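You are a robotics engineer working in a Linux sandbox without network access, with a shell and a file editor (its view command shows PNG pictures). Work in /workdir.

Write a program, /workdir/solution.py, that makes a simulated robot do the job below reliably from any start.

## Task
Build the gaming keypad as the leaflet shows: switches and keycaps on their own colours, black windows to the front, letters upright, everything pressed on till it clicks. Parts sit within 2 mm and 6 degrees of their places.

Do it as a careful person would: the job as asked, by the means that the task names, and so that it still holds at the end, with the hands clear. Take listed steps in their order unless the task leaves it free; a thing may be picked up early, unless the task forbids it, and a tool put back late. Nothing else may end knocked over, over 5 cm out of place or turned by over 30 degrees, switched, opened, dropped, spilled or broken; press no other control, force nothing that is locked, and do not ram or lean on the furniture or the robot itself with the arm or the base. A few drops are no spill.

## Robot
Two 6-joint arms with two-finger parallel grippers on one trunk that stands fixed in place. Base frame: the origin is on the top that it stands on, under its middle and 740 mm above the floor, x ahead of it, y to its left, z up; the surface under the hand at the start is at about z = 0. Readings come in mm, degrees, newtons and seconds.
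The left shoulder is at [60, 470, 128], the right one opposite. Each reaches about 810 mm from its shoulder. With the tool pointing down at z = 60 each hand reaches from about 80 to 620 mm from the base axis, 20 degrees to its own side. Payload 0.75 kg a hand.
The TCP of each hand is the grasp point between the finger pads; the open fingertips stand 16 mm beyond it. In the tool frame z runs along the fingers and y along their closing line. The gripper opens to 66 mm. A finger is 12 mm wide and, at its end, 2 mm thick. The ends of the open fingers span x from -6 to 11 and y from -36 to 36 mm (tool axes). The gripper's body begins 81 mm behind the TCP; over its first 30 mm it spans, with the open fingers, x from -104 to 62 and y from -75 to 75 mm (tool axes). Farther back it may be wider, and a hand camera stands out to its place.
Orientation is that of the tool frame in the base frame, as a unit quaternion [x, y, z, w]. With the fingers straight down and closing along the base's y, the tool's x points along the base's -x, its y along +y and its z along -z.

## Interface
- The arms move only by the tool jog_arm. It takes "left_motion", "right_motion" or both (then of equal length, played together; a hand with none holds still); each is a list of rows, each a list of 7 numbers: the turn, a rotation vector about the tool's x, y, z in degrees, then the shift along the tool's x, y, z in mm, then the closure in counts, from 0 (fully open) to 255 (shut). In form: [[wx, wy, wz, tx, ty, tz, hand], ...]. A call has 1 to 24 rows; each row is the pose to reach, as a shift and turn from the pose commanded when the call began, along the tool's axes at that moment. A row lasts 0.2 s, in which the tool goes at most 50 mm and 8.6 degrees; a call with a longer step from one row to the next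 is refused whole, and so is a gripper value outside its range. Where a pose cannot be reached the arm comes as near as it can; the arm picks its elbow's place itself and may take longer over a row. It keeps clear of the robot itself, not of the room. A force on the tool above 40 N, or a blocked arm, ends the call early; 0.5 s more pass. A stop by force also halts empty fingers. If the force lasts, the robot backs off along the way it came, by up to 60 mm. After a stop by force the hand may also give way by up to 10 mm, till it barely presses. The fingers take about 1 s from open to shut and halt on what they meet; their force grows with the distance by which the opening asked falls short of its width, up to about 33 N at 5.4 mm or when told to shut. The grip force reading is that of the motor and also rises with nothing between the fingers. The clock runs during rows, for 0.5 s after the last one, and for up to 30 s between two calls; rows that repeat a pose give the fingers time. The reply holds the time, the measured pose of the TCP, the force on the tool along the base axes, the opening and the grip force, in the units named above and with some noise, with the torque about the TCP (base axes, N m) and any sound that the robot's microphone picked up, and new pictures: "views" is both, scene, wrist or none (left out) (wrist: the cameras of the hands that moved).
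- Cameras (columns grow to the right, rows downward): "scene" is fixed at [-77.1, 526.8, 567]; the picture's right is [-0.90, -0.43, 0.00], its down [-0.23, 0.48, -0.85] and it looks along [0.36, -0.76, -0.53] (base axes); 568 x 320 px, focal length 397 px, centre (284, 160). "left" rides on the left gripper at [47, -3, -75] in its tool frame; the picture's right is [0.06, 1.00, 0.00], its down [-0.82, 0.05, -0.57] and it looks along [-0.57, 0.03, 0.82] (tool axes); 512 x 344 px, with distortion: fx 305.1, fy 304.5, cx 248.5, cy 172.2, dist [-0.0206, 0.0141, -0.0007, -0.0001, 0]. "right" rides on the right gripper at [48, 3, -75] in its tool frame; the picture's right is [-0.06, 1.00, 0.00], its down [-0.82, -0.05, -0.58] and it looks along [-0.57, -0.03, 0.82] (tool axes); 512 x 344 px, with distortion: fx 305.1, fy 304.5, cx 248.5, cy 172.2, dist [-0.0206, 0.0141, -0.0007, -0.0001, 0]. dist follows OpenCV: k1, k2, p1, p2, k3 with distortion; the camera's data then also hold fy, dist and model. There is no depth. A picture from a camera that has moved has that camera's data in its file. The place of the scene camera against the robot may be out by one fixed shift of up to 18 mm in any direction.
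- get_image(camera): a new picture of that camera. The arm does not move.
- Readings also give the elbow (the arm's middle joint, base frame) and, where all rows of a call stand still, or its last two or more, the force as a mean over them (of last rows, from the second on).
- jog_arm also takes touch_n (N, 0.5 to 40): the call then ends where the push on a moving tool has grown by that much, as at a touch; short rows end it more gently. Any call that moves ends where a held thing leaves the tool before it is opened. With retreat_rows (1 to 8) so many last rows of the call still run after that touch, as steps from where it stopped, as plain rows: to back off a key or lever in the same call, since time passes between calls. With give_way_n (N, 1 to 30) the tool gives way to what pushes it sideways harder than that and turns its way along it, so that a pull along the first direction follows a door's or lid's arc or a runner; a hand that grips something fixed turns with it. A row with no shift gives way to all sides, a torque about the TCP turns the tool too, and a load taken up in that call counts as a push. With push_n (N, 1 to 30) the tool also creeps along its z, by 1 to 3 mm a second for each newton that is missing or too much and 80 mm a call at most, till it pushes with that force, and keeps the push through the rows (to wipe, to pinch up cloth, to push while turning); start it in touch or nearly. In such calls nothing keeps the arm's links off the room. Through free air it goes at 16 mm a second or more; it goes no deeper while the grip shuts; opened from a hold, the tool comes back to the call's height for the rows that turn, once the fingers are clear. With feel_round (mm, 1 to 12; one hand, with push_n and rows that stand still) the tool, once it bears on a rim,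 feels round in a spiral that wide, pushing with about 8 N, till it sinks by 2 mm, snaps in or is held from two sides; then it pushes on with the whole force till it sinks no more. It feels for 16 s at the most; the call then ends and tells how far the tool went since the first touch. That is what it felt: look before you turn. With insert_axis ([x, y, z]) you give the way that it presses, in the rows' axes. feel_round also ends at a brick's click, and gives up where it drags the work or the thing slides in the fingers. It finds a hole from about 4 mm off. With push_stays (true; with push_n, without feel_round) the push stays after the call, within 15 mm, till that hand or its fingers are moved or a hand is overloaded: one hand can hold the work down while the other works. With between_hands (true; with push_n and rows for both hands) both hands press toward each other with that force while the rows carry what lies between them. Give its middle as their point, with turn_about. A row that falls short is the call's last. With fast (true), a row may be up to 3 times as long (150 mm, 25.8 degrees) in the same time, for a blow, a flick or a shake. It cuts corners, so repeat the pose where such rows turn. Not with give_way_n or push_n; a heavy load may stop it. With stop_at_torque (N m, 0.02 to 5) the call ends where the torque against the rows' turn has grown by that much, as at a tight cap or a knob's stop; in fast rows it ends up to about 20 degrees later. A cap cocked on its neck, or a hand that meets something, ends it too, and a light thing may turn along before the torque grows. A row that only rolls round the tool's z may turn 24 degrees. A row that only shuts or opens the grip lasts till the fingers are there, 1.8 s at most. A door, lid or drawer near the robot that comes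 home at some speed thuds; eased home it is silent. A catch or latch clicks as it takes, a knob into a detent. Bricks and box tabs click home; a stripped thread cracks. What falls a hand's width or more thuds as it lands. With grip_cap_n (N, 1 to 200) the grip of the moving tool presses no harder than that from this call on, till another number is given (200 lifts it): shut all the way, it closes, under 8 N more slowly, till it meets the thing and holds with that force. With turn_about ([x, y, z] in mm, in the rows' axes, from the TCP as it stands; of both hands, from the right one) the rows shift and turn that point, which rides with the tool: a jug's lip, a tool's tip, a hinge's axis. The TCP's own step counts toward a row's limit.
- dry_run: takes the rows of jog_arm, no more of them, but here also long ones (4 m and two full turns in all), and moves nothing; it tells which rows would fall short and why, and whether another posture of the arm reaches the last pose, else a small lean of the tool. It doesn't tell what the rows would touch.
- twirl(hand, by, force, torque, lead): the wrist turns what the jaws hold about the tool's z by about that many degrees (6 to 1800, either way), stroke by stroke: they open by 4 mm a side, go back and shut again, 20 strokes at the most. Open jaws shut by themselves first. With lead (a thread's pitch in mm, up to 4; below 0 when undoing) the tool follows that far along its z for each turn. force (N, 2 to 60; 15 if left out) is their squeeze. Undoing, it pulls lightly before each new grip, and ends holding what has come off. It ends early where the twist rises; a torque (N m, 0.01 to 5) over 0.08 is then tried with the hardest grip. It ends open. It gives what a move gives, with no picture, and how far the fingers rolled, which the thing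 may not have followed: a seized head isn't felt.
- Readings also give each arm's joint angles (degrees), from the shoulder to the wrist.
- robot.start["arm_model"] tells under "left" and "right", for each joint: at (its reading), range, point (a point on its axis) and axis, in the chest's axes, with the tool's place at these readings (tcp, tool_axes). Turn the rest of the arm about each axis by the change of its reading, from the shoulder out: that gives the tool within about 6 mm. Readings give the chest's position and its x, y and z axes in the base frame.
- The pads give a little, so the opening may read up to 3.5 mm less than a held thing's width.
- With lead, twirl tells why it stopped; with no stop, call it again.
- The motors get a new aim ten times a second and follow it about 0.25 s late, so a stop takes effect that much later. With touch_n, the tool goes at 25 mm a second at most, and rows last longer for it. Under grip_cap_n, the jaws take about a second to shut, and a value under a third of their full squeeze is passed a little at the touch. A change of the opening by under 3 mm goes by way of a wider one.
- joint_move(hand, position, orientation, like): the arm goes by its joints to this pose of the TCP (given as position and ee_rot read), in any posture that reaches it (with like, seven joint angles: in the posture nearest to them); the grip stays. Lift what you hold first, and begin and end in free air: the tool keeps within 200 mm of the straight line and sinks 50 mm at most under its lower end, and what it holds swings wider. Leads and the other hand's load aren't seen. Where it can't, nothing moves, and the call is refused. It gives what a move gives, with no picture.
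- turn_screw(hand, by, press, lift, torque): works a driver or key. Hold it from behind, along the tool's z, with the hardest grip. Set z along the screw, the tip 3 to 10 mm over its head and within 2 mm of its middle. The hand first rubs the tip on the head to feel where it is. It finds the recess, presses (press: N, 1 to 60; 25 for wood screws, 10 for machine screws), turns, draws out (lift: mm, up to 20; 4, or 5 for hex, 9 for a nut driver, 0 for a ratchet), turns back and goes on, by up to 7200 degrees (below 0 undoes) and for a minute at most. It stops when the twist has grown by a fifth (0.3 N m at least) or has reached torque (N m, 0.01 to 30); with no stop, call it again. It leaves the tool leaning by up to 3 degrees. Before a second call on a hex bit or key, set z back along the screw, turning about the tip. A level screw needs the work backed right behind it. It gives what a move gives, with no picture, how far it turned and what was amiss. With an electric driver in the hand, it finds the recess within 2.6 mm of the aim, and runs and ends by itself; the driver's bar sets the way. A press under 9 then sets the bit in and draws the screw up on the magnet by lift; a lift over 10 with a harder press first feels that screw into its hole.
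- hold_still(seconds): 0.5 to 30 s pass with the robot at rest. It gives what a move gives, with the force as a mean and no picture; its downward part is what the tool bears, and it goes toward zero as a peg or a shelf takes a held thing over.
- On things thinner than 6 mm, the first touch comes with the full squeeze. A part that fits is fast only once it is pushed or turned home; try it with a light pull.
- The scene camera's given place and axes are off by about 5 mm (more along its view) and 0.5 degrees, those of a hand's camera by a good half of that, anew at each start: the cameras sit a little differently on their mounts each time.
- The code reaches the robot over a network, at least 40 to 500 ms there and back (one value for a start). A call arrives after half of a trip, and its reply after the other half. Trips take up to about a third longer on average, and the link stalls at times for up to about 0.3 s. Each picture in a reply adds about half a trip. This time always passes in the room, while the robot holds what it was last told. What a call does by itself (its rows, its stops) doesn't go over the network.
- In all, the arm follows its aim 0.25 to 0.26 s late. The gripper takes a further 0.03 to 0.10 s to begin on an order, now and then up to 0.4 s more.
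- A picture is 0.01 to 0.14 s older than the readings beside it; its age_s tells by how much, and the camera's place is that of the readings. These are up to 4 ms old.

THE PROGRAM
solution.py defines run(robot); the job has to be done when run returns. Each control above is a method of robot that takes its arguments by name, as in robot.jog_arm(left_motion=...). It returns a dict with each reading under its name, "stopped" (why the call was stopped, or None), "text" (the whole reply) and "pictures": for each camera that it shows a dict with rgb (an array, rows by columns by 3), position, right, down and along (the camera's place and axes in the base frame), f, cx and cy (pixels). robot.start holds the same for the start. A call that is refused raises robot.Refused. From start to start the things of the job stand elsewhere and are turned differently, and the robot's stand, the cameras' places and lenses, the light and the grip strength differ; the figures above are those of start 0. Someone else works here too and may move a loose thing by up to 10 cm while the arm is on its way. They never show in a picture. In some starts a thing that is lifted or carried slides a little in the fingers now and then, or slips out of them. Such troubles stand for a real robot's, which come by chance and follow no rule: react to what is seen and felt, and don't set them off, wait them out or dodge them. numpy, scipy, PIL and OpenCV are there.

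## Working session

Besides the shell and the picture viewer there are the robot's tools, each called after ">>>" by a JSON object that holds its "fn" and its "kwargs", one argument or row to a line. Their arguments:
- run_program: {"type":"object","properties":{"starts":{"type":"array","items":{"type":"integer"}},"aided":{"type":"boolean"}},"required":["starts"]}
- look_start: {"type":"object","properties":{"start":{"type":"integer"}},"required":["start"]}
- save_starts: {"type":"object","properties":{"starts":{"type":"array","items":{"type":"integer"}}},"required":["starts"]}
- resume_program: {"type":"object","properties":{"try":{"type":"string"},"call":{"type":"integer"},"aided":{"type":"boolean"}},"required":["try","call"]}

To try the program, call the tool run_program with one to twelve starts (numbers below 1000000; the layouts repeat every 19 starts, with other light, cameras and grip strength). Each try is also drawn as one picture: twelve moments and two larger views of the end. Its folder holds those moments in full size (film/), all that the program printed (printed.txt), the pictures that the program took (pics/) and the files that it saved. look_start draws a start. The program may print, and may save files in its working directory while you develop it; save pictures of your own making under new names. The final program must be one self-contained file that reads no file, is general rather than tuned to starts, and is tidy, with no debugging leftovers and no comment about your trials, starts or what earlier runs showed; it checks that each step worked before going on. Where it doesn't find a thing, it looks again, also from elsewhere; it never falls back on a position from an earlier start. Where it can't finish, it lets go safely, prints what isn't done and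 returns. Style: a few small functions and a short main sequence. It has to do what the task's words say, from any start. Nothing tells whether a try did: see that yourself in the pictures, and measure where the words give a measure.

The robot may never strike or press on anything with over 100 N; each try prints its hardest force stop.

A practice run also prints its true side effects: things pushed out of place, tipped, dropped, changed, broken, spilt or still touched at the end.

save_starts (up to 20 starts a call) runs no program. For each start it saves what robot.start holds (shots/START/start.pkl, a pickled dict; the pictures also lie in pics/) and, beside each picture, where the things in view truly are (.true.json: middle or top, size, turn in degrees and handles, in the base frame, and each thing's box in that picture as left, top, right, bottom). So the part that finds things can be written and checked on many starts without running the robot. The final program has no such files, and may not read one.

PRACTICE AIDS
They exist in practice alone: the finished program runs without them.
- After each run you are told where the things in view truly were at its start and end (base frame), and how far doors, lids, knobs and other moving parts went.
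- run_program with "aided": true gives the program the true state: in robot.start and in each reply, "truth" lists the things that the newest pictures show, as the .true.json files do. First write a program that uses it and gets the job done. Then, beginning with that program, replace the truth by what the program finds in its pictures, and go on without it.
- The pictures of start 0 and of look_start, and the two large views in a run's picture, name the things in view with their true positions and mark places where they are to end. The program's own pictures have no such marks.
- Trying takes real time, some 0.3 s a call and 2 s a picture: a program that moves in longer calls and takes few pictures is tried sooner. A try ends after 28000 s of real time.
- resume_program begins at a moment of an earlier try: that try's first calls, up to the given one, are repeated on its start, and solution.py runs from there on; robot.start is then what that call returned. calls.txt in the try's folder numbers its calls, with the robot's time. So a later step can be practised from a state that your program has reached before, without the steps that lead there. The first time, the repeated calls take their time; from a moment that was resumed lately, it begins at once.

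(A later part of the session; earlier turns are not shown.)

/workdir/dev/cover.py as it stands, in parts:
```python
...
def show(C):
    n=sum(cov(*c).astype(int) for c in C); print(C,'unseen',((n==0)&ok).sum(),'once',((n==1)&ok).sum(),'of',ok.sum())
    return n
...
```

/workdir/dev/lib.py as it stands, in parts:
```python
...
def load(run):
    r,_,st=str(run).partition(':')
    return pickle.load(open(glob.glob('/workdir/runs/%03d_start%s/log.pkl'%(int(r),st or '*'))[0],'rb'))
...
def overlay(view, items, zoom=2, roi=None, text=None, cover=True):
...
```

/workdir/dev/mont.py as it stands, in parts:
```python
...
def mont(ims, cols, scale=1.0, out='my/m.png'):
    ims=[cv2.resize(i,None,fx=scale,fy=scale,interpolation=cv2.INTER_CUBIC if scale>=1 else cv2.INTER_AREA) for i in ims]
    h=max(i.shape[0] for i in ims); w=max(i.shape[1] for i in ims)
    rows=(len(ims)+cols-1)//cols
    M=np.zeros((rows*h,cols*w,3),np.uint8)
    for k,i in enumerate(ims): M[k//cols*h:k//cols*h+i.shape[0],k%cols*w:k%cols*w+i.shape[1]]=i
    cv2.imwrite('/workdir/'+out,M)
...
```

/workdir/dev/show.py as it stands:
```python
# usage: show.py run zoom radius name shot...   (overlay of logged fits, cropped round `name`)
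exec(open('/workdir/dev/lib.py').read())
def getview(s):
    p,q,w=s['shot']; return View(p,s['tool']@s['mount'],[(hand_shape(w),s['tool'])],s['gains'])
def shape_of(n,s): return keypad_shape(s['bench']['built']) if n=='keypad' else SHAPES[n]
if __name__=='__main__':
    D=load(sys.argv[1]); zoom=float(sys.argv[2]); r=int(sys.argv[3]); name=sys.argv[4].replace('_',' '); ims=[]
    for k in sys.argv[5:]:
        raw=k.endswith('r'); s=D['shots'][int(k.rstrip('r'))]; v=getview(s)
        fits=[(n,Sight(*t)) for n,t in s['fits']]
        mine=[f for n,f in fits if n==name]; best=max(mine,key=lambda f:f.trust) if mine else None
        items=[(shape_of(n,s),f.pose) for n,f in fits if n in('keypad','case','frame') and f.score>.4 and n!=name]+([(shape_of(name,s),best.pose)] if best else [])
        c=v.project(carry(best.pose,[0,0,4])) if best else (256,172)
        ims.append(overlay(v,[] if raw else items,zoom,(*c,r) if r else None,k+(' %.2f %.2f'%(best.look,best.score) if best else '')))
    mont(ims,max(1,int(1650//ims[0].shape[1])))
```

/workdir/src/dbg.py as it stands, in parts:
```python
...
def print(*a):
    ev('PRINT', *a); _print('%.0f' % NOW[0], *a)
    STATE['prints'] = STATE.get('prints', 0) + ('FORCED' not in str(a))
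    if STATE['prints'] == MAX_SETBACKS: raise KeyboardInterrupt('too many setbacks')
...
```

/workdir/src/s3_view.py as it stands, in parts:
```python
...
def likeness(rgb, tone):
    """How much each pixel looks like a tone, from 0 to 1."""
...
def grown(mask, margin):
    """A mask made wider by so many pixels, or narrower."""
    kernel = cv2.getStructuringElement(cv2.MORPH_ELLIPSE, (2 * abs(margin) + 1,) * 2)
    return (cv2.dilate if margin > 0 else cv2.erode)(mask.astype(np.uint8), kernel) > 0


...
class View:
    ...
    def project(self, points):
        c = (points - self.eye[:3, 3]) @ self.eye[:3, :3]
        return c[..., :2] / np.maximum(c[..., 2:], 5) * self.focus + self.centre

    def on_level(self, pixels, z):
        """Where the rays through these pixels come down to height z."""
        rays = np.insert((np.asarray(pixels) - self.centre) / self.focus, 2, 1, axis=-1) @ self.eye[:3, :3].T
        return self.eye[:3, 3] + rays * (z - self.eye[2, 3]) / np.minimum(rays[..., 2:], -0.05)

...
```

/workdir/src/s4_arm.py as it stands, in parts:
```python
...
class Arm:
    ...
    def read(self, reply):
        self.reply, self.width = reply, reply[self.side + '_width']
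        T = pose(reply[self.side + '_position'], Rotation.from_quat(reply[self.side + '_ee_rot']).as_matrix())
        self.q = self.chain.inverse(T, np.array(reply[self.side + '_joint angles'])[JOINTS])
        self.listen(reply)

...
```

```bash
cd /workdir; for s in 155 156 165 158 161 170 153; do echo == $s; cut -c1-110 runs/023_start$s/printed.txt | head -30; done
```

```text
== 155
451 red cap: FORCED DROP
679 yellow cap: FORCED DROP
704 yellow cap: the yellow cap is not where it was seen
749 yellow cap: the yellow cap is not where it was seen
780 yellow cap: the yellow cap is not where it was seen
851 yellow cap: the yellow cap is not where it was seen
918 yellow cap: the yellow cap is not where it was seen
945 yellow cap: the yellow cap is not where it was seen
1015 yellow cap: the yellow cap is not where it was seen
1041 yellow cap: the yellow cap is not where it was seen
1142 yellow cap: the yellow cap is not where it was seen
1539 yellow cap: the yellow cap is not to be seen
^^^^^^^^^^^
  File "solution.py", line 1535, in _read
    if NOW[0] > MAX_T: raise KeyboardInterrupt('too long')
                       ^^^^^^^^^^^^^^^^^^^^^^^^^^^^^^^^^^^
KeyboardInterrupt: too long

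t 1709 cpu 648 shots 143 calls 372
== 156
396 red cap: FORCED DROP
426 red cap: the fingers closed to 9.1 mm and do not hold the red cap
445 red cap: the red cap is not where it was seen
484 red cap: the red cap is not where it was seen
533 red cap: the red cap is not where it was seen
890 red cap: the red cap is not to be seen
1228 red cap: the red cap is not to be seen
1560 red cap: the red cap is not to be seen
^^^^^^^^^^^
  File "solution.py", line 1535, in _read
    if NOW[0] > MAX_T: raise KeyboardInterrupt('too long')
                       ^^^^^^^^^^^^^^^^^^^^^^^^^^^^^^^^^^^
KeyboardInterrupt: too long

t 1702 cpu 604 shots 183 calls 398
== 165
151 red switch: FORCED DROP
318 yellow switch: FORCED DROP
380 yellow switch: the yellow switch is not where it was seen
456 yellow switch: the yellow switch is not where it was seen
574 yellow switch: the yellow switch is not where it was seen
1100 yellow switch: the yellow switch is not to be seen
1586 yellow switch: the yellow switch is not to be seen
^^^^^^^^^^^
  File "solution.py", line 1535, in _read
    if NOW[0] > MAX_T: raise KeyboardInterrupt('too long')
                       ^^^^^^^^^^^^^^^^^^^^^^^^^^^^^^^^^^^
KeyboardInterrupt: too long

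t 1707 cpu 906 shots 126 calls 267
== 158
715 white cap: FORCED DROP
828 white cap: the white cap looks different each time
884 white cap: the white cap looks different each time
943 white cap: the white cap looks different each time
993 white cap: the white cap looks different each time
1040 white cap: the white cap looks different each time
1089 white cap: the white cap looks different each time
1142 white cap: the white cap looks different each time
1231 white cap: the white cap looks different each time
1286 white cap: the white cap looks different each time
1375 white cap: the white cap looks different each time
1415 white cap: the white cap looks different each time
1469 white cap: the white cap looks different each time
STATE['prints'] == MAX_SETBACKS: raise KeyboardInterrupt('too many setbacks')
                                        ^^^^^^^^^^^^^^^^^^^^^^^^^^^^^^^^^^^^^^^^^^^^
KeyboardInterrupt: too many setbacks

t 1469 cpu 386 shots 138 calls 430
== 161
667 green cap: FORCED DROP
1036 green cap: the green cap is not to be seen
1402 green cap: the green cap is not to be seen
^^^^^^^^^^^
  File "solution.py", line 1535, in _read
    if NOW[0] > MAX_T: raise KeyboardInterrupt('too long')
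                       ^^^^^^^^^^^^^^^^^^^^^^^^^^^^^^^^^^^
KeyboardInterrupt: too long

t 1701 cpu 307 shots 160 calls 392
== 170
147 red switch: stopped in row 12 (left hand): the held thing left the tool; the commanded pose is now the mea
348 yellow switch: FORCED DROP
505 green switch: FORCED DROP
749 blue switch: stopped in row 5 (left hand): the held thing left the tool; the commanded pose is now the mea
970 white switch: stopped in row 17 (left hand): the held thing left the tool; the commanded pose is now the m
1490 white switch: the white switch is not to be seen
^^^^^^^^^^^
  File "solution.py", line 1535, in _read
    if NOW[0] > MAX_T: raise KeyboardInterrupt('too long')
                       ^^^^^^^^^^^^^^^^^^^^^^^^^^^^^^^^^^^
KeyboardInterrupt: too long

t 1704 cpu 669 shots 138 calls 377
== 153
732 white cap: FORCED DROP
882 frame: FORCED DROP
964 frame: no hand can reach the frame
994 frame: the left arm cannot get there
995 frame: no hand can reach the frame
1009 frame: no hand can reach the frame
1020 frame: no hand can reach the frame
1031 frame: no hand can reach the frame
1078 frame: no hand can reach the frame
1089 frame: no hand can reach the frame
1100 frame: no hand can reach the frame
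1111 frame: no hand can reach the frame
1122 frame: no hand can reach the frame
1133 frame: no hand can reach the frame
STATE['prints'] == MAX_SETBACKS: raise KeyboardInterrupt('too many setbacks')
                                        ^^^^^^^^^^^^^^^^^^^^^^^^^^^^^^^^^^^^^^^^^^^^
KeyboardInterrupt: too many setbacks

t 1133 cpu 206 shots 148 calls 400
```

```bash
cd /workdir; awk '$1>672 && $1<860' runs/023_start155/events.txt | grep -v "fit case\|fit frame" | cut -c1-150 | head -70
```

```text
 675.9 #65 call 298 right [119.8 36.8 70.6 y90.9 t0.4] w 17.4
 675.9     fit yellow cap [120.6 33.6 52.8 y-89.3 t0.5] 0.38/149 [-0.1  0.   0.   0.   0.  -0.3]
 675.9     fit yellow cap [120.4 32.6 54.7 y-89.9 t0.8] 0.49/142 [-0.3 -1.   1.9 -0.7  0.7 -0.9]
 675.9     held [-1.  -0.6 -1.4  0.6  0.8  0.8]
 675.9     fit keypad [119.3 4.8 16.5 y-89.1 t0.5] 0.72/330 [-0.1  1.8  0.5  0.4 -0.4  0.3]
 675.9     rel [ 3.   1.7 30.6 -0.5 -1.2 -0.8]
 679.4   grip 31.4 32.0
 679.4 PRINT yellow cap: FORCED DROP
 690.4 #66 call 304 left [185.1 34.8 150.5 y179.9 t0.2] w 66.0
 690.4     fit keypad [119.5 4.1 16.3 y-89.1 t1.4] 0.74/1259 
 690.4     find_key yellow cap [143.8 53.6 27.7 y-93.3 t47.1] trust 1.05 score 0.68
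 690.4 grasp yellow cap left [137.4 53.5 39.8 y180.0 t0.0] cost 265 open 37
 704.4 #67 call 306 left [137.7 52.8 72.4 y-179.9 t0.4] w 66.0
 704.4     fit keypad [119.6 3.3 16.9 y-89.5 t1.5] 0.71/1002 
 704.4 PRINT yellow cap: the yellow cap is not where it was seen
 720.2 #68 call 309 left [203.1 53.1 149.8 y-179.9 t0.1] w 66.0
 720.2     fit keypad [119.2 3.8 15.7 y-89.2 t1.0] 0.71/1143 
 720.2     find_key yellow cap [196.8 36.7 11.4 y-93.9 t103.6] trust 0.74 score 0.57
 720.2     find_key white cap [215.6 -107.7 8.7 y-147.7 t1.2] trust 1.23 score 0.85
 733.8 #69 call 311 left [204.0 52.9 150.6 y179.8 t0.1] w 66.0
 733.8     fit keypad [119.2 3.9 16.3 y-89.3 t1.0] 0.71/1149 
 733.8     find_key yellow cap [141.8 54.9 22.0 y-88.3 t43.4] trust 0.96 score 0.61
 733.8     find_key yellow cap [196.5 36.6 11.5 y-4.3 t103.9] trust 0.76 score 0.59
 733.8 grasp yellow cap left [135.6 54.8 38.4 y180.0 t0.0] cost 324 open 36
 749.3 #70 call 313 left [136.4 55.3 71.5 y-179.9 t0.3] w 66.0
 749.3     fit keypad [119.5 3.3 16.8 y-89.4 t1.6] 0.72/981 
 749.3 PRINT yellow cap: the yellow cap is not where it was seen
 764.5 #71 call 316 left [201.5 56.1 149.7 y-179.8 t0.2] w 66.0
 764.5     fit keypad [119.6 3.7 16.5 y-89.2 t1.1] 0.71/1114 
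 764.5     find_key yellow cap [140.4 53.8 19.8 y-90.2 t43.1] trust 1.03 score 0.86
 764.5     find_key yellow cap [196.7 36.5 11.4 y-94.4 t102.3] trust 0.77 score 0.59
 764.5 grasp yellow cap left [134.3 53.8 36.1 y180.0 t0.0] cost 336 open 36
 779.9 #72 call 318 left [135.9 54.2 67.8 y179.8 t0.1] w 66.0
 779.9     fit keypad [119.6 3.6 16.8 y-89.4 t1.6] 0.70/982 
 779.9 PRINT yellow cap: the yellow cap is not where it was seen
 794.4 #73 call 321 left [199.4 53.8 150.5 y-179.8 t0.2] w 66.0
 794.4     fit keypad [119.5 3.7 16.6 y-89.4 t1.0] 0.71/1115 
 794.4     find_key yellow cap [142.9 54.0 24.3 y92.1 t45.2] trust 0.95 score 0.67
 794.4     find_key yellow cap [196.5 36.6 11.6 y-6.2 t103.3] trust 0.78 score 0.62
 794.4     find_key white cap [215.4 -108.5 8.2 y-147.6 t1.7] trust 1.10 score 0.85
 809.0 #74 call 323 left [200.0 53.2 149.6 y179.9 t0.3] w 66.0
 809.0     fit keypad [119.5 3.7 16.7 y-89.4 t1.0] 0.71/1135 
 809.0     find_key yellow cap [142.2 54.6 23.0 y-88.7 t44.6] trust 0.99 score 0.76
 809.0     find_key yellow cap [141.7 54.4 21.9 y-87.5 t44.3] trust 0.98 score 0.73
 809.0     find_key yellow cap [196.5 36.4 11.1 y-94.6 t103.8] trust 0.76 score 0.59
 809.0     find_key white cap [215.2 -108.2 8.9 y-147.4 t1.3] trust 1.12 score 0.86
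 830.2 #75 call 326 right [143.2 -3.5 150.9 y89.9 t0.9] w 65.9
 830.2     fit keypad [119.9 5.6 15.9 y-89.2 t0.6] 0.73/865 
 830.2     find_key yellow cap [196.0 28.5 14.1 y-103.5 t109.2] trust 1.08 score 0.84
 830.2 grasp yellow cap left [196.0 39.2 26.3 y-97.6 t42.3] cost 163 open 36
 851.3 #76 call 329 left [198.7 60.2 52.1 y-97.2 t42.4] w 66.0
 851.3     fit keypad [119.8 2.8 17.2 y-89.4 t3.1] 0.67/476 
 851.3     find_key yellow cap [197.3 24.8 10.9 y-3.6 t109.6] trust 0.79 score 0.69
 851.3 PRINT yellow cap: the yellow cap is not where it was seen
```

```bash
cd /workdir; awk '$1>712 && $1<890' runs/023_start158/events.txt | grep -v "fit case\|fit frame" | cut -c1-150 | head -60
```

```text
 715.1   grip 31.2 31.3
 715.1 PRINT white cap: FORCED DROP
 721.6 #77 call 347 right [189.9 -5.3 151.7 y-179.9 t0.2] w 66.1
 721.6     fit keypad [121.1 18.7 15.7 y-89.4 t1.4] 0.63/1189 
 721.6     find_key white cap [158.9 -3.9 11.2 y-140.9 t179.1] trust 1.12 score 0.72
 721.6     find_knob knob [160.4 -3.8 1.0 y-0.3 t0.6] trust 0.77 score 0.52
 721.6 grasp white cap right [155.9 -4.0 19.6 y180.0 t0.0] cost 277 open 36
 730.3 #78 call 349 right [157.0 -3.8 53.1 y-179.7 t0.1] w 66.1
 730.3     fit keypad [120.2 17.3 15.8 y-89.3 t0.9] 0.60/867 
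 730.3     find_key white cap [158.5 -5.3 11.5 y-15.8 t178.4] trust 1.19 score 0.94
 730.3     find_knob knob [160.0 -5.3 0.5 y-4.0 t1.3] trust 0.75 score 0.43
 730.3     find_key white cap [158.5 -5.3 11.5 y-97.6 t178.2] trust 1.19 score 0.95
 730.3     find_knob knob [161.4 -5.3 2.2 y0.4 t1.1] trust 0.74 score 0.39
 730.3 grasp white cap right [155.4 -5.2 19.9 y180.0 t0.0] cost 281 open 36
 739.9   grip 36.1 36.0
 742.4   creep [ 1.  -0.5 -1. ] calls 1
 742.4 #79 call 352 right [156.5 -4.7 20.9 y179.8 t0.3] w 36.0
 742.4     fit white cap [158.1 -5.7 11.6 y-89.9 t178.4] 0.91/144 [-0.4 -0.4  0.1 -0.2  0.   0.1]
 742.4     best_spin white cap [158.1 -5.7 11.5 y34.3 t178.6] trust 1.17 score 0.91
 743.9   bear 0 [0.6, -0.4, 0.0] 
 745.1   grip 0.0 16.9
 745.1 #80 call 355 right [156.2 -5.7 20.6 y179.8 t0.1] w 16.9
 745.1     fit white cap [158.2 -5.7 11.6 y-0.5 t178.4] 0.85/87 [ 0.1  0.   0.  -0.  -0.  -0.7]
 747.3     took [  3.2  -2.2 -26.4 126.3 126.    0.2]
 747.3 shelf white cap [171.9 -100.0 12.1 y-91.7 t137.0]
 759.8   bear 0 [-0.7, -0.1, 0.4] [93.  52.  -9.1]
 760.9   grip 27.9 27.8
 767.6 #81 call 365 right [113.9 -100.8 151.0 y0.5 t0.2] w 65.9
 767.6     fit keypad [120.4 18.3 15.4 y-88.8 t0.8] 0.73/1200 
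 767.6     find_key white cap [186.2 -99.7 10.5 y-66.6 t174.3] trust 1.22 score 0.94
 767.6     find_knob knob [185.7 -99.8 -1.2 y0.4 t2.4] trust 0.84 score 0.56
 767.6     find_key white cap [186.4 -99.7 10.4 y27.8 t175.3] trust 1.23 score 0.94
 767.6     find_knob knob [187.4 -99.8 0.8 y0.9 t1.1] trust 0.73 score 0.45
 767.6 grasp white cap right [193.1 -99.8 19.7 y-179.4 t42.0] cost 145 open 36
 779.5 #82 call 368 right [215.1 -97.0 45.4 y-179.3 t41.9] w 65.9
 779.5     fit keypad [120.4 17.4 14.5 y-87.5 t1.2] 0.56/424 [-0.3  0.2 -1.3 -1.6  1.3  1.5]
 779.5     find_key white cap [187.3 -100.6 9.6 y-22.1 t177.8] trust 0.89 score 0.85
 779.5     find_knob knob [188.7 -100.8 -4.0 y-2.3 t0.6] trust 0.89 score 0.45
 779.5     find_key white cap [187.3 -100.5 9.6 y70.1 t177.8] trust 0.89 score 0.85
 779.5     find_knob knob [190.2 -100.7 -3.2 y-8.8 t0.6] trust 0.82 score 0.41
 779.5     find_knob knob [203.6 -102.0 3.7 y2.3 t2.7] trust 0.71 score 0.37
 779.5 grasp white cap right [180.8 -100.5 18.6 y-0.7 t42.0] cost 141 open 36
 795.5 #83 call 372 right [160.2 -103.7 41.4 y-0.6 t42.1] w 65.9
 795.5     fit keypad [118.8 17.0 15.5 y-87.0 t1.2] 0.78/32 [-1.9 -0.2 -0.3 -0.3  1.5  2. ]
 795.5     find_key white cap [184.1 -101.1 10.6 y-8.7 t177.3] trust 1.00 score 0.83
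 795.5     find_knob knob [185.2 -100.9 -4.0 y1.5 t1.8] trust 0.88 score 0.51
 795.5 grasp white cap right [190.6 -101.0 19.7 y-179.7 t42.0] cost 141 open 36
 812.2 #84 call 376 right [212.9 -98.2 44.2 y-179.3 t41.9] w 65.9
 812.2     fit keypad [117.4 18.5 13.7 y-86.3 t1.3] 0.63/342 [-3.3  1.3 -2.1 -1.7  1.4  2.7]
 812.2     find_key white cap [187.3 -100.5 9.7 y140.5 t177.6] trust 0.88 score 0.80
 812.2     find_knob knob [190.3 -100.5 -2.9 y-9.5 t0.4] trust 0.85 score 0.43
 812.2     find_key white cap [187.2 -100.5 9.7 y-129.5 t177.6] trust 0.88 score 0.80
 812.2     find_knob knob [186.5 -100.7 -4.8 y2.0 t0.7] trust 0.79 score 0.44
 812.2     find_knob knob [202.8 -98.9 3.3 y-0.5 t2.7] trust 0.74 score 0.37
 812.2 grasp white cap right [180.8 -100.5 18.9 y-0.9 t42.0] cost 144 open 36
 827.9 #85 call 380 right [160.9 -103.1 40.2 y-0.8 t42.3] w 65.9
 827.9     fit keypad [118.5 16.6 15.6 y-88.0 t0.4] 0.80/32 [-2.2 -0.6 -0.2 -0.6  0.8  1. ]
 827.9     find_key white cap [184.1 -101.0 10.4 y-81.6 t177.5] trust 1.02 score 0.85
 827.9     find_knob knob [184.7 -100.8 -4.0 y1.4 t2.0] trust 0.90 score 0.53
 827.9     find_knob knob [171.5 -99.7 2.1 y1.2 t1.2] trust 0.71 score 0.40
```

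```bash
cd /workdir; export OMP_NUM_THREADS=1; python3 dev/show.py 23:155 3 90 yellow_cap 66 66r 68r 74 75 76 76r 67r
```

```text
(no output)
```

View /workdir/my/m.png

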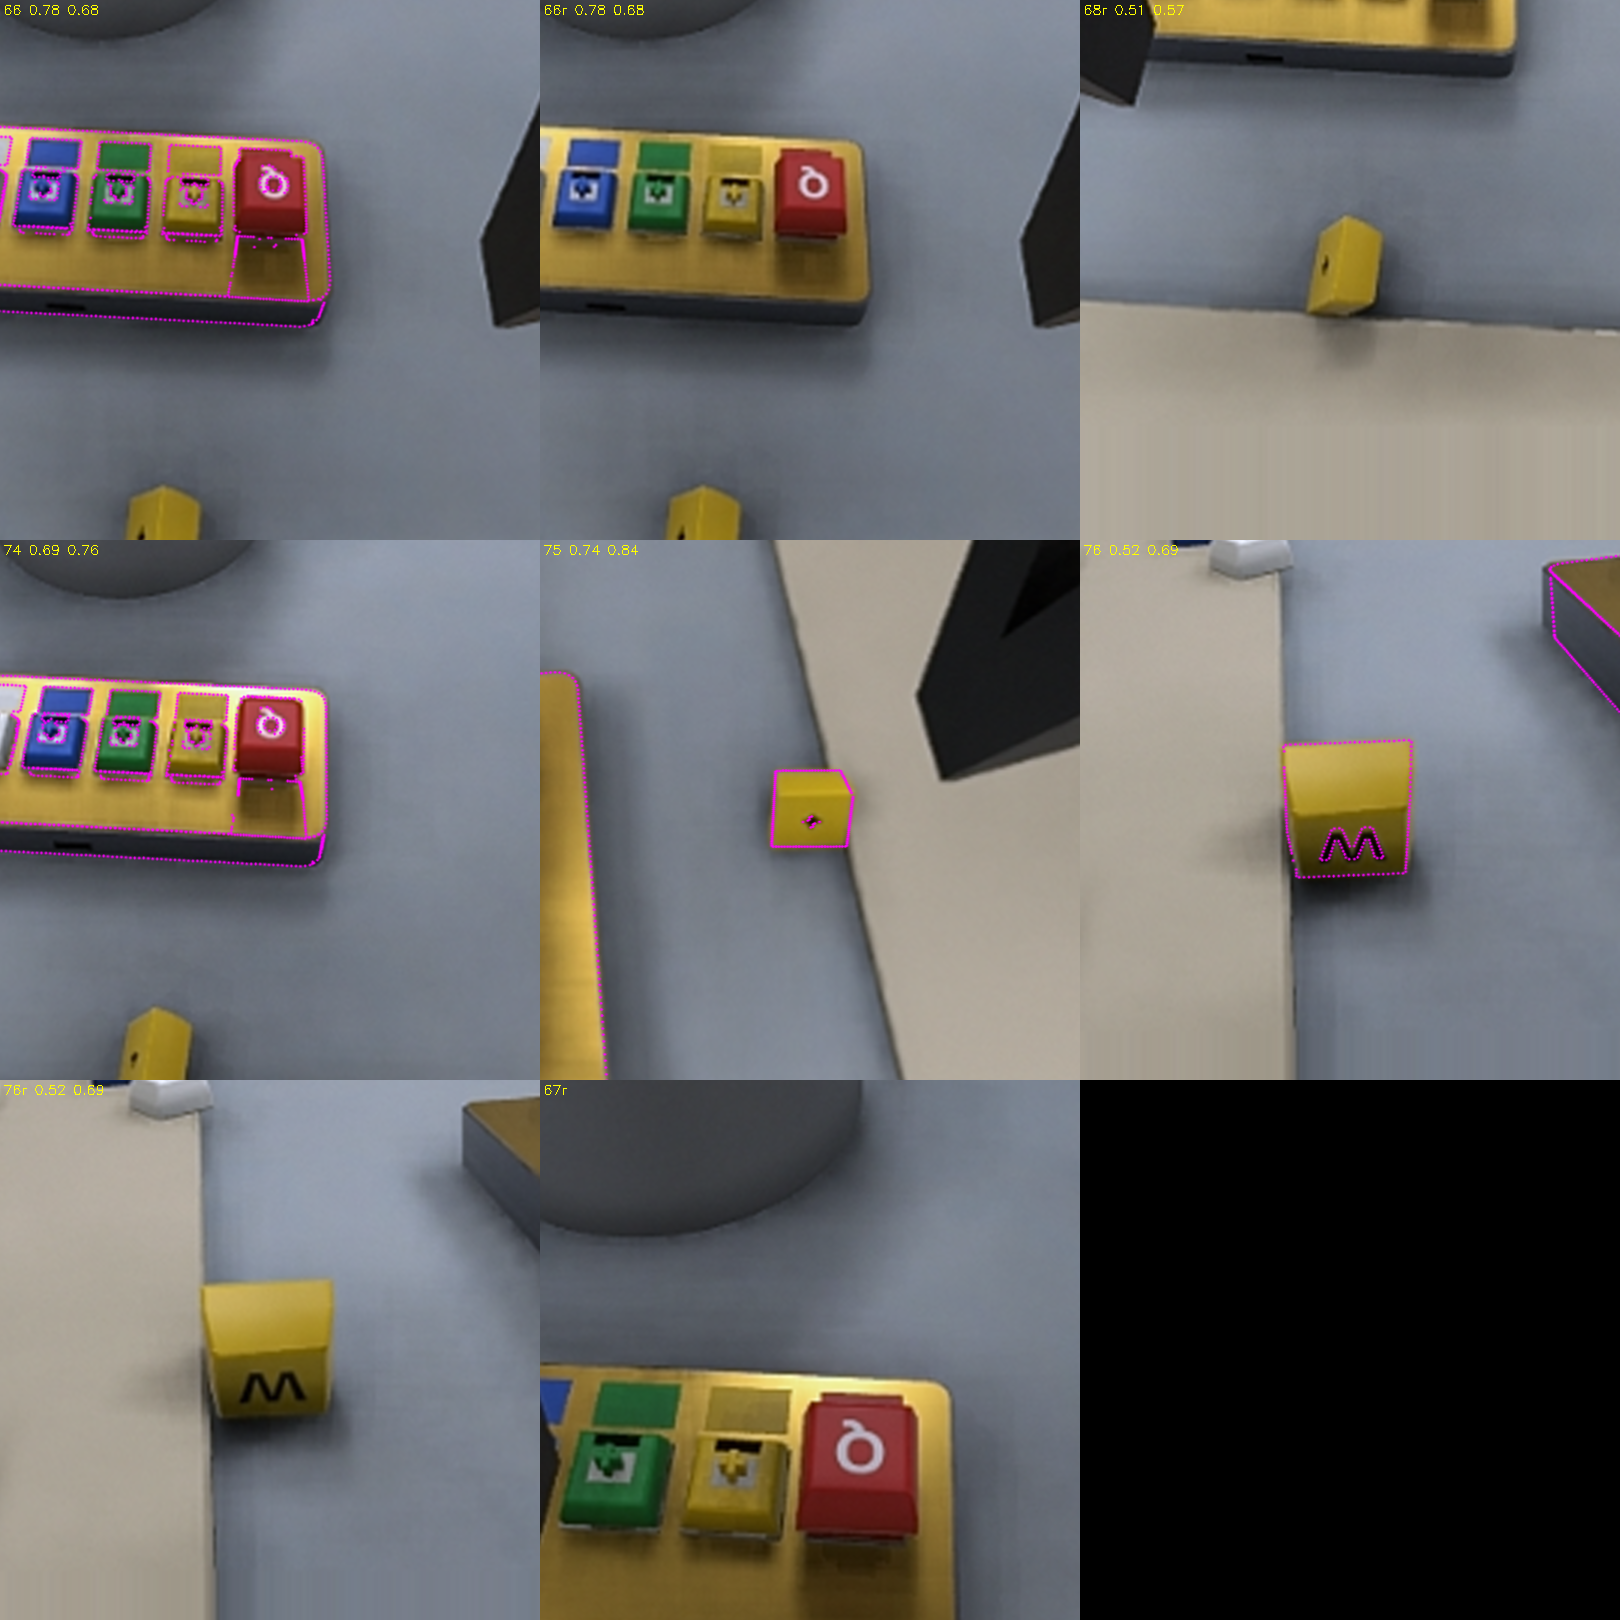

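```bash
cd /workdir; awk '$1>394 && $1<560' runs/023_start156/events.txt | grep -v "fit case\|fit frame\|fit keypad" | cut -c1-150 | head -40; echo; awk '$1>660 && $1<720' runs/023_start161/events.txt | grep -v "fit case\|fit frame" | cut -c1-150 | head -20; echo;  awk '$1>966 && $1<1100' runs/023_start170/events.txt | grep -v "fit case\|fit frame\|fit keypad" | cut -c1-150 | head -30
```

```text
 396.2   grip 31.4 31.2
 396.2 PRINT red cap: FORCED DROP
 406.5 #48 call 212 left [189.0 22.6 151.7 y-179.9 t0.3] w 65.4
 406.5     find_key red cap [156.8 -25.0 11.3 y26.7 t96.8] trust 0.95 score 0.78
 406.5 grasp red cap left [151.7 -21.0 23.7 y180.0 t0.0] cost 334 open 35
 412.7 #49 call 214 left [152.0 -21.6 55.8 y179.9 t0.2] w 65.4
 412.7     find_key red cap [156.1 -26.3 11.8 y-62.8 t98.1] trust 0.96 score 0.82
 412.7     find_key red cap [156.1 -26.3 11.7 y-62.9 t98.2] trust 0.96 score 0.81
 412.7 grasp red cap left [151.0 -22.3 24.1 y180.0 t0.0] cost 346 open 36
 419.6   grip 35.9 35.6
 421.9   creep [ 1.  -0.  -0.8] calls 1
 421.9 #50 call 217 left [152.0 -22.3 25.0 y-179.7 t0.1] w 35.6
 421.9     fit red cap [156.1 -26.4 12.0 y-63.2 t98.2] 0.68/127 [ 0.  -0.1  0.2 -0.1  0.  -0.4]
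 421.9     best_spin red cap [156.2 -26.4 12.0 y-153.2 t98.1] trust 0.76 score 0.70
 423.2   bear 0 [0.8, -1.8, 0.1] 
 424.4   grip 0.0 9.1
 424.4 #51 call 220 left [152.7 -22.1 24.6 y-179.9 t0.1] w 9.1
 424.4     fit red cap [153.8 -25.9 12.0 y-153.5 t98.2] 0.13/48 [-2.3  0.2 -0.   0.   0.  -0.3]
 425.8   grip 35.9 36.1
 425.8 PRINT red cap: the fingers closed to 9.1 mm and do not hold the red cap
 427.4 grasp red cap left [151.0 -22.3 24.1 y180.0 t0.0] cost 343 open 36
 430.2 #52 call 224 left [152.4 -22.0 55.3 y-179.9 t0.1] w 66.2
 430.2     find_key red cap [153.0 -25.4 11.8 y90.9 t97.2] trust 0.85 score 0.80
 430.2     find_key red cap [153.2 -25.4 12.2 y91.2 t97.2] trust 0.85 score 0.80
 430.2 grasp red cap right [155.9 -20.9 24.2 y0.0 t0.0] cost 423 open 30
 444.6 #53 call 227 right [157.2 -20.3 57.7 y0.1 t0.6] w 65.9
 444.6     find_key red cap [153.5 -22.2 10.2 y4.6 t86.7] trust 0.74 score 0.55
 444.6     find_key red cap [153.2 -22.2 10.6 y-174.2 t86.9] trust 0.73 score 0.56
 444.6     find_knob knob [236.0 -4.8 9.1 y-1.3 t3.2] trust 1.27 score 0.80
 444.6 PRINT red cap: the red cap is not where it was seen
 454.4 #54 call 231 right [94.1 -25.7 148.4 y-0.2 t0.5] w 65.9
 454.4     find_key red cap [155.5 -22.5 11.6 y-37.0 t93.8] trust 0.88 score 0.72
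 454.4     find_key red cap [156.7 -22.5 8.2 y-108.9 t93.9] trust 0.92 score 0.74
 454.4     find_key yellow cap [217.0 -113.3 7.5 y-91.1 t0.8] trust 1.19 score 0.76
 454.4     find_knob knob [234.8 -5.0 10.8 y1.6 t2.8] trust 1.19 score 0.81
 470.5 #55 call 234 right [210.6 -25.1 149.3 y180.0 t0.4] w 65.9
 470.5     find_key red cap [153.6 -23.0 9.4 y-0.1 t98.4] trust 1.01 score 0.86
 470.5     find_key red cap [153.6 -23.0 9.5 y-0.3 t98.4] trust 1.01 score 0.86
 470.5 grasp red cap left [156.6 -18.5 21.8 y0.0 t0.0] cost 411 open 30
 483.8 #56 call 237 left [155.8 -19.3 54.2 y0.0 t0.2] w 66.2

 661.3 #59 call 265 right [117.0 19.9 72.2 y85.5 t0.7] w 17.3
 661.3     fit green cap [116.9 16.9 54.4 y-94.0 t0.6] 0.74/144 [-0.  -0.  -0.  -0.  -0.   0.1]
 661.3     held [ 0.1 -0.   0.4  0.2 -0.1 -0.4]
 661.3     fit keypad [118.0 4.5 17.2 y-93.5 t0.9] 0.70/460 [ 1.2  0.6  1.2  0.8 -0.4  0.3]
 661.3     rel [-0.9 -1.6 29.6 -0.  -1.3 -0.6]
 666.6   grip 31.3 31.4
 666.6 PRINT green cap: FORCED DROP
 677.0 #60 call 270 left [172.1 18.1 151.1 y179.9 t0.3] w 66.0
 677.0     fit keypad [118.3 4.9 17.7 y-93.6 t0.1] 0.63/1300 
 677.0     find_key blue cap [197.0 -95.2 8.3 y-92.4 t0.4] trust 1.25 score 0.84
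 681.5 #61 call 272 left [169.9 18.5 150.1 y179.9 t0.0] w 66.0
 681.5     fit keypad [118.0 4.5 17.6 y-93.5 t0.4] 0.63/1292 
 681.5     find_key blue cap [196.6 -96.2 7.3 y-93.3 t0.9] trust 1.10 score 0.83
 693.9 #62 call 275 right [111.7 -39.7 149.2 y89.8 t0.5] w 66.0
 693.9     fit keypad [118.6 5.4 16.3 y-93.5 t1.1] 0.70/1135 
 693.9     find_key white cap [203.4 -48.1 2.3 y-94.1 t8.6] trust 1.24 score 0.76
 706.4 #63 call 278 left [130.1 64.3 149.7 y-179.9 t0.4] w 66.0
 706.4     fit keypad [118.3 4.2 18.7 y-93.5 t1.4] 0.64/1246 

 970.2 ! left stopped in row 17 (left hand): the held thing left the tool; the commanded pose is now the measured one None
 970.2 PRINT white switch: stopped in row 17 (left hand): the held thing left the tool; the commanded pose is now the measured one
 979.8 #89 call 384 right [198.8 -19.9 153.5 y179.9 t0.6] w 65.5
 979.8     find_key blue cap [213.2 -92.4 5.4 y-91.5 t2.7] trust 1.28 score 0.90
 979.8     find_key white switch [214.3 -47.0 18.0 y73.5 t176.7] trust 0.93 score 0.94
 979.8     find_key white cap [213.7 -47.4 6.0 y-90.1 t3.5] trust 1.20 score 0.64
 979.8     find_key yellow cap [217.3 -1.6 8.4 y-85.1 t0.4] trust 0.98 score 0.59
 994.8 #90 call 386 right [198.1 -18.8 151.9 y-179.7 t0.3] w 65.5
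 994.8     find_key blue cap [213.7 -92.6 5.6 y-91.0 t1.7] trust 1.18 score 0.91
 994.8     find_key white switch [214.6 -47.2 16.8 y152.2 t172.9] trust 0.93 score 0.95
 994.8     find_key white cap [213.8 -47.6 6.1 y-91.0 t4.4] trust 1.23 score 0.75
 994.8     find_key yellow cap [217.3 -1.7 8.1 y-85.0 t1.1] trust 0.94 score 0.58
1011.0 #91 call 388 right [137.6 -78.4 149.6 y89.5 t0.2] w 65.5
1011.0     find_key blue cap [214.7 -92.1 7.6 y-90.7 t1.2] trust 1.30 score 0.93
1011.0     find_key white switch [217.6 -44.5 10.5 y-14.9 t172.5] trust 0.75 score 0.87
1011.0     find_key white cap [216.6 -46.4 5.7 y-92.6 t5.0] trust 1.14 score 0.68
1011.0     find_key green cap [262.8 -69.3 6.8 y-90.8 t1.8] trust 1.30 score 0.86
1026.2 #92 call 390 right [257.9 -65.3 153.0 y179.8 t0.4] w 65.5
1026.2     find_key white switch [111.6 -55.1 19.8 y75.9 t90.3] trust 0.73 score 0.68
1026.2     find_key white switch [215.2 -47.5 17.5 y-114.0 t167.2] trust 0.77 score 0.69
1026.2     find_key white cap [212.9 -46.2 3.6 y-96.1 t7.1] trust 1.05 score 0.54
1026.2     find_key blue cap [213.1 -92.9 5.8 y-90.9 t2.0] trust 1.24 score 0.91
1026.2     find_key yellow cap [217.1 -2.1 7.1 y-85.1 t3.2] trust 1.05 score 0.66
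1026.2     find_key green cap [260.7 -70.3 5.2 y-91.2 t1.0] trust 1.23 score 0.84
1026.2     find_key red cap [261.2 -24.9 5.3 y-90.5 t1.0] trust 1.29 score 0.96
1040.1 #93 call 392 right [130.4 -65.9 149.8 y179.8 t0.6] w 65.5
1040.1     find_knob knob [123.5 -185.8 0.9 y0.2 t1.8] trust 1.21 score 0.85
1051.9 #94 call 395 left [203.8 128.5 149.8 y-89.4 t0.7] w 65.5
1051.9     find_key white switch [124.3 -179.5 5.4 y123.1 t12.4] trust 0.74 score 0.73
1051.9     find_knob knob [123.8 -182.3 1.3 y3.8 t1.3] trust 1.29 score 0.84
```

```bash
cd /workdir; export OMP_NUM_THREADS=1; python3 - <<'E'
exec(open('/workdir/dev/show.py').read().split("if __name__")[0])
ims=[]
def add(run,k,P,zoom=4,r=50):
    s=DD[run]['shots'][k]; v=getview(s); ims.append(overlay(v,[],zoom,(*v.project(np.array(P,float)),r),'%s %d'%(run,k)))
DD={r:load('23:%d'%r) for r in (156,161,170,165)}
for k in (49,51,52,53): add(156,k,[154,-23,9])
for k in (89,91,92): add(170,k,[206,-10,12])
for k in (60,62,63): add(161,k,[110,10,12],2,100)
mont(ims,4)
E
awk '$1>316 && $1<470' runs/023_start165/events.txt | grep -v "fit frame\|fit keypad" | cut -c1-150 | head -40
```

```text
 317.7   grip 27.7 28.1
 317.7 PRINT yellow switch: FORCED DROP
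 322.4 #33 call 139 left [169.3 45.2 147.8 y-179.9 t0.6] w 65.8
 322.4     find_key white switch [179.0 -14.7 12.4 y91.7 t8.4] trust 0.86 score 0.74
 322.4     find_key white cap [179.2 -14.4 5.9 y-89.9 t2.4] trust 1.28 score 0.87
 322.4     find_key yellow cap [179.1 31.2 4.9 y-90.1 t1.3] trust 1.15 score 0.66
 322.4     find_key blue cap [179.8 -58.9 7.2 y-89.6 t1.1] trust 1.29 score 0.93
 337.4 #34 call 141 left [166.3 42.7 151.7 y179.9 t0.5] w 65.8
 337.4     find_key yellow cap [179.7 31.3 7.0 y-90.2 t1.6] trust 1.06 score 0.61
 337.4     find_key white switch [179.0 -15.0 12.0 y91.7 t8.9] trust 0.87 score 0.73
 337.4     find_key white cap [179.3 -15.0 4.7 y-91.0 t2.3] trust 1.28 score 0.86
 337.4     find_knob knob [179.0 -10.3 23.5 y-174.6 t179.3] trust 0.76 score 0.60
 337.4     find_key blue cap [180.0 -58.9 7.6 y-89.3 t1.0] trust 1.30 score 0.95
 359.5 #35 call 144 right [111.1 -15.0 146.7 y90.2 t0.8] w 66.1
 359.5     find_key yellow switch [115.2 35.1 29.6 y-34.3 t50.9] trust 0.86 score 0.70
 359.5     find_key yellow switch [147.6 63.3 6.2 y3.2 t126.3] trust 0.77 score 0.70
 359.5     find_key yellow cap [179.6 32.4 7.3 y-89.0 t1.3] trust 1.21 score 0.77
 359.5 grasp yellow switch right [116.1 40.4 40.8 y60.0 t0.0] cost 295 open 37
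 380.0 #36 call 146 right [116.3 39.5 70.1 y59.8 t0.5] w 66.1
 380.0     find_key yellow switch [114.2 38.6 24.4 y-37.8 t49.9] trust 0.82 score 0.75
 380.0     find_key white cap [180.1 -12.6 6.7 y-88.6 t0.9] trust 1.26 score 0.86
 380.0 PRINT yellow switch: the yellow switch is not where it was seen
 401.6 #37 call 149 left [175.5 36.1 148.7 y179.9 t0.4] w 65.8
 401.6     find_key blue cap [179.7 -58.5 7.7 y-89.6 t1.3] trust 1.29 score 0.94
 401.6     find_key white switch [178.7 -14.3 12.4 y92.3 t6.0] trust 0.88 score 0.77
 401.6     find_key white cap [178.8 -14.3 4.8 y-89.2 t1.3] trust 1.27 score 0.84
 401.6     find_key yellow cap [178.7 31.8 4.7 y-90.5 t0.4] trust 1.13 score 0.65
 416.3 #38 call 151 left [173.8 34.5 149.7 y179.8 t0.2] w 65.8
 416.3     find_key blue cap [179.9 -58.6 7.8 y-89.5 t1.0] trust 1.29 score 0.94
 416.3     find_key white switch [179.0 -14.3 13.1 y91.8 t6.3] trust 0.91 score 0.80
 416.3     find_key white cap [179.2 -14.2 6.1 y-88.8 t2.4] trust 1.27 score 0.85
 416.3     find_key yellow cap [178.9 31.5 4.4 y-89.4 t1.3] trust 1.11 score 0.59
 438.1 #39 call 154 right [120.5 -25.6 148.9 y90.1 t1.3] w 66.1
 438.1     find_key yellow switch [115.7 36.9 25.5 y-34.9 t49.8] trust 0.89 score 0.73
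 438.1     find_key yellow switch [115.7 36.9 25.5 y-35.1 t49.9] trust 0.98 score 0.72
 438.1     find_key yellow switch [146.6 63.8 8.9 y124.5 t176.6] trust 0.79 score 0.77
 438.1     find_key yellow cap [179.5 32.4 7.4 y-89.7 t1.5] trust 1.19 score 0.74
 438.1 grasp yellow switch right [116.5 42.1 40.7 y60.0 t0.0] cost 309 open 37
 455.9 #40 call 156 right [118.0 42.8 73.4 y60.0 t0.4] w 66.1
 455.9     find_key yellow switch [114.1 38.7 24.3 y-37.3 t49.9] trust 0.82 score 0.75
```

View /workdir/my/m.png

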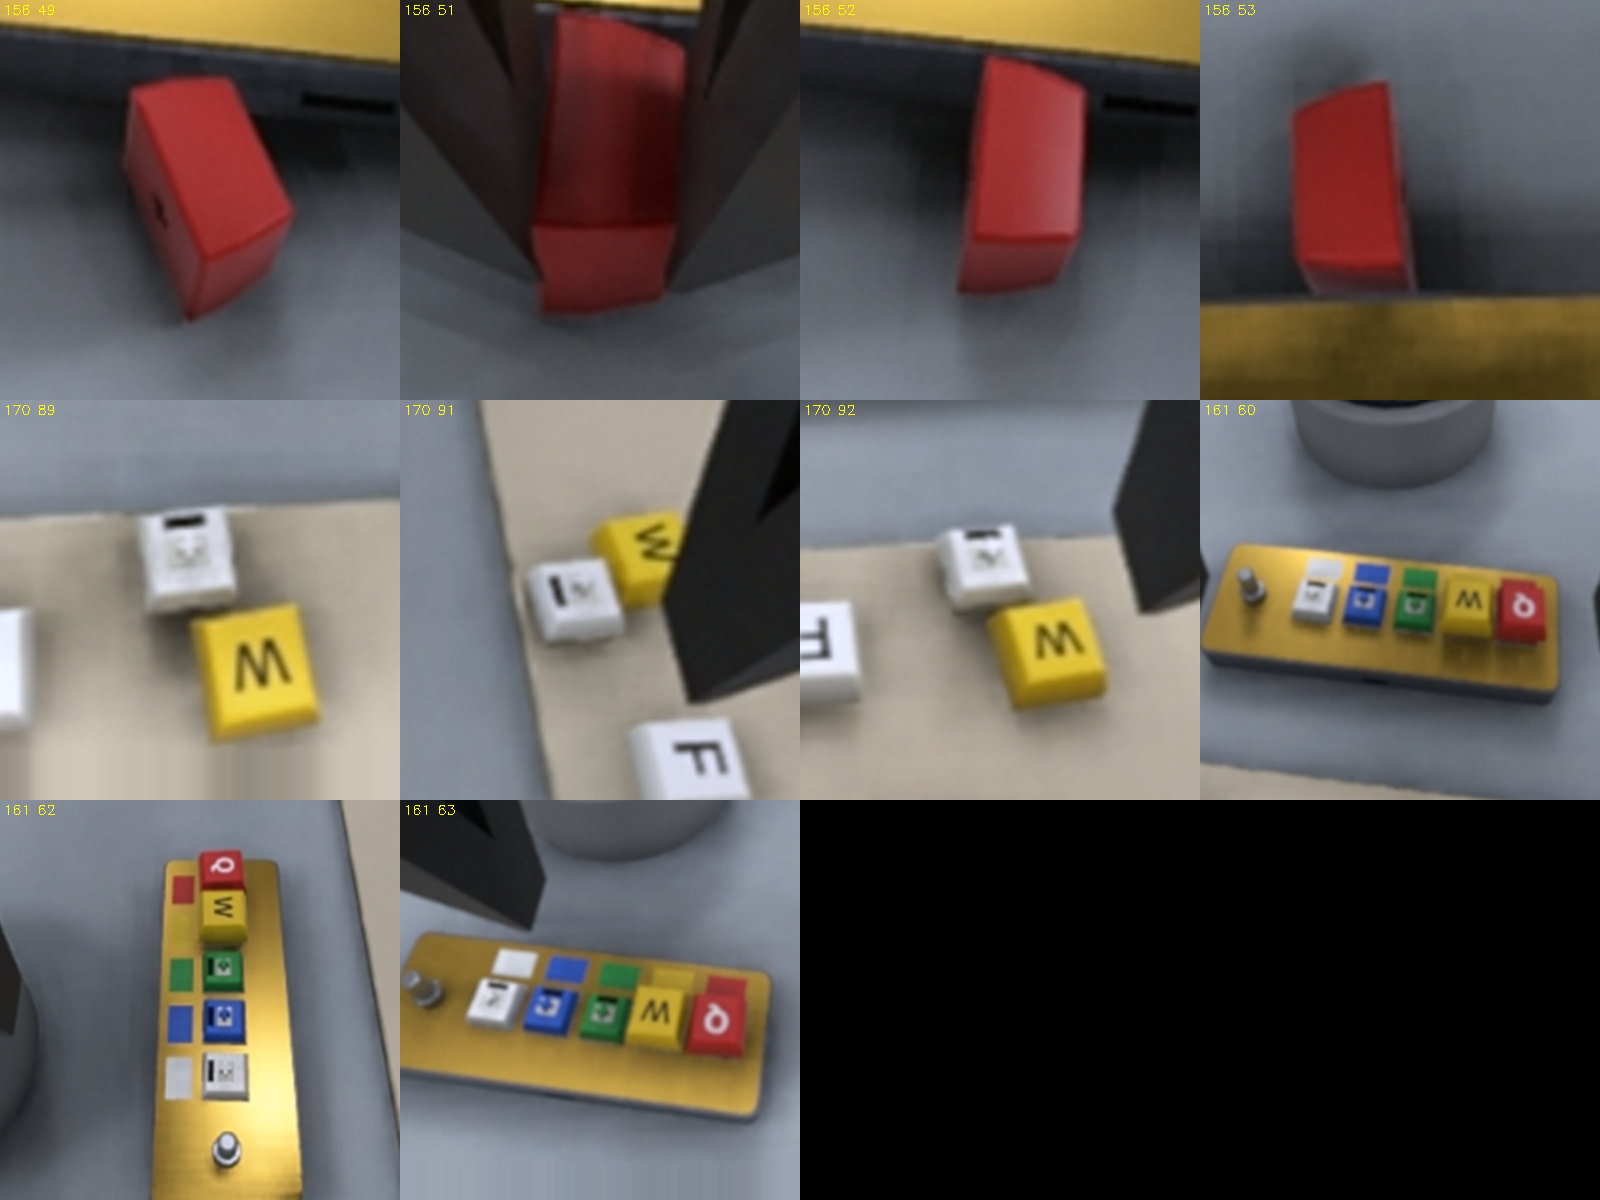

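```bash
cd /workdir; export OMP_NUM_THREADS=1; ls runs/023_start161/film; python3 - <<'E'
exec(open('/workdir/dev/show.py').read().split("if __name__")[0])
D=load('23:161')
for k in range(60,100):
    s=D['shots'][k]; v=getview(s); m=grown((likeness(v.rgb,'green')>0.5)&v.open,-2)
    n,lab,st,c=cv2.connectedComponentsWithStats(m.astype(np.uint8))
    pts=[(v.on_level(c[i],10)[:2].round(),st[i,4]) for i in range(1,n) if st[i,4]>10]
    pts=[p for p in pts if np.linalg.norm(p[0]-[105,15])>45]
    if pts: print(k,s['tool'][:3,3].round(),pts)
E
```

```text
00_0s.png
01_44s.png
02_132s.png
03_191s.png
04_269s.png
05_379s.png
06_589s.png
07_814s.png
08_1013s.png
09_1197s.png
10_1478s.png
11_1701s.png
66 [143. -66. 150.] [(array([513., -68.]), np.int32(292))]
70 [272.  64. 150.] [(array([490., 155.]), np.int32(184))]
72 [ 328. -124.  151.] [(array([462., 237.]), np.int32(48))]
73 [331. 257. 151.] [(array([456.,  75.]), np.int32(74)), (array([ 460., -137.]), np.int32(21))]
78 [ 329. -384.  149.] [(array([461.,   5.]), np.int32(68))]
87 [288.  65. 110.] [(array([506., 162.]), np.int32(332))]
90 [331. 239. 112.] [(array([463.,  68.]), np.int32(141))]
```

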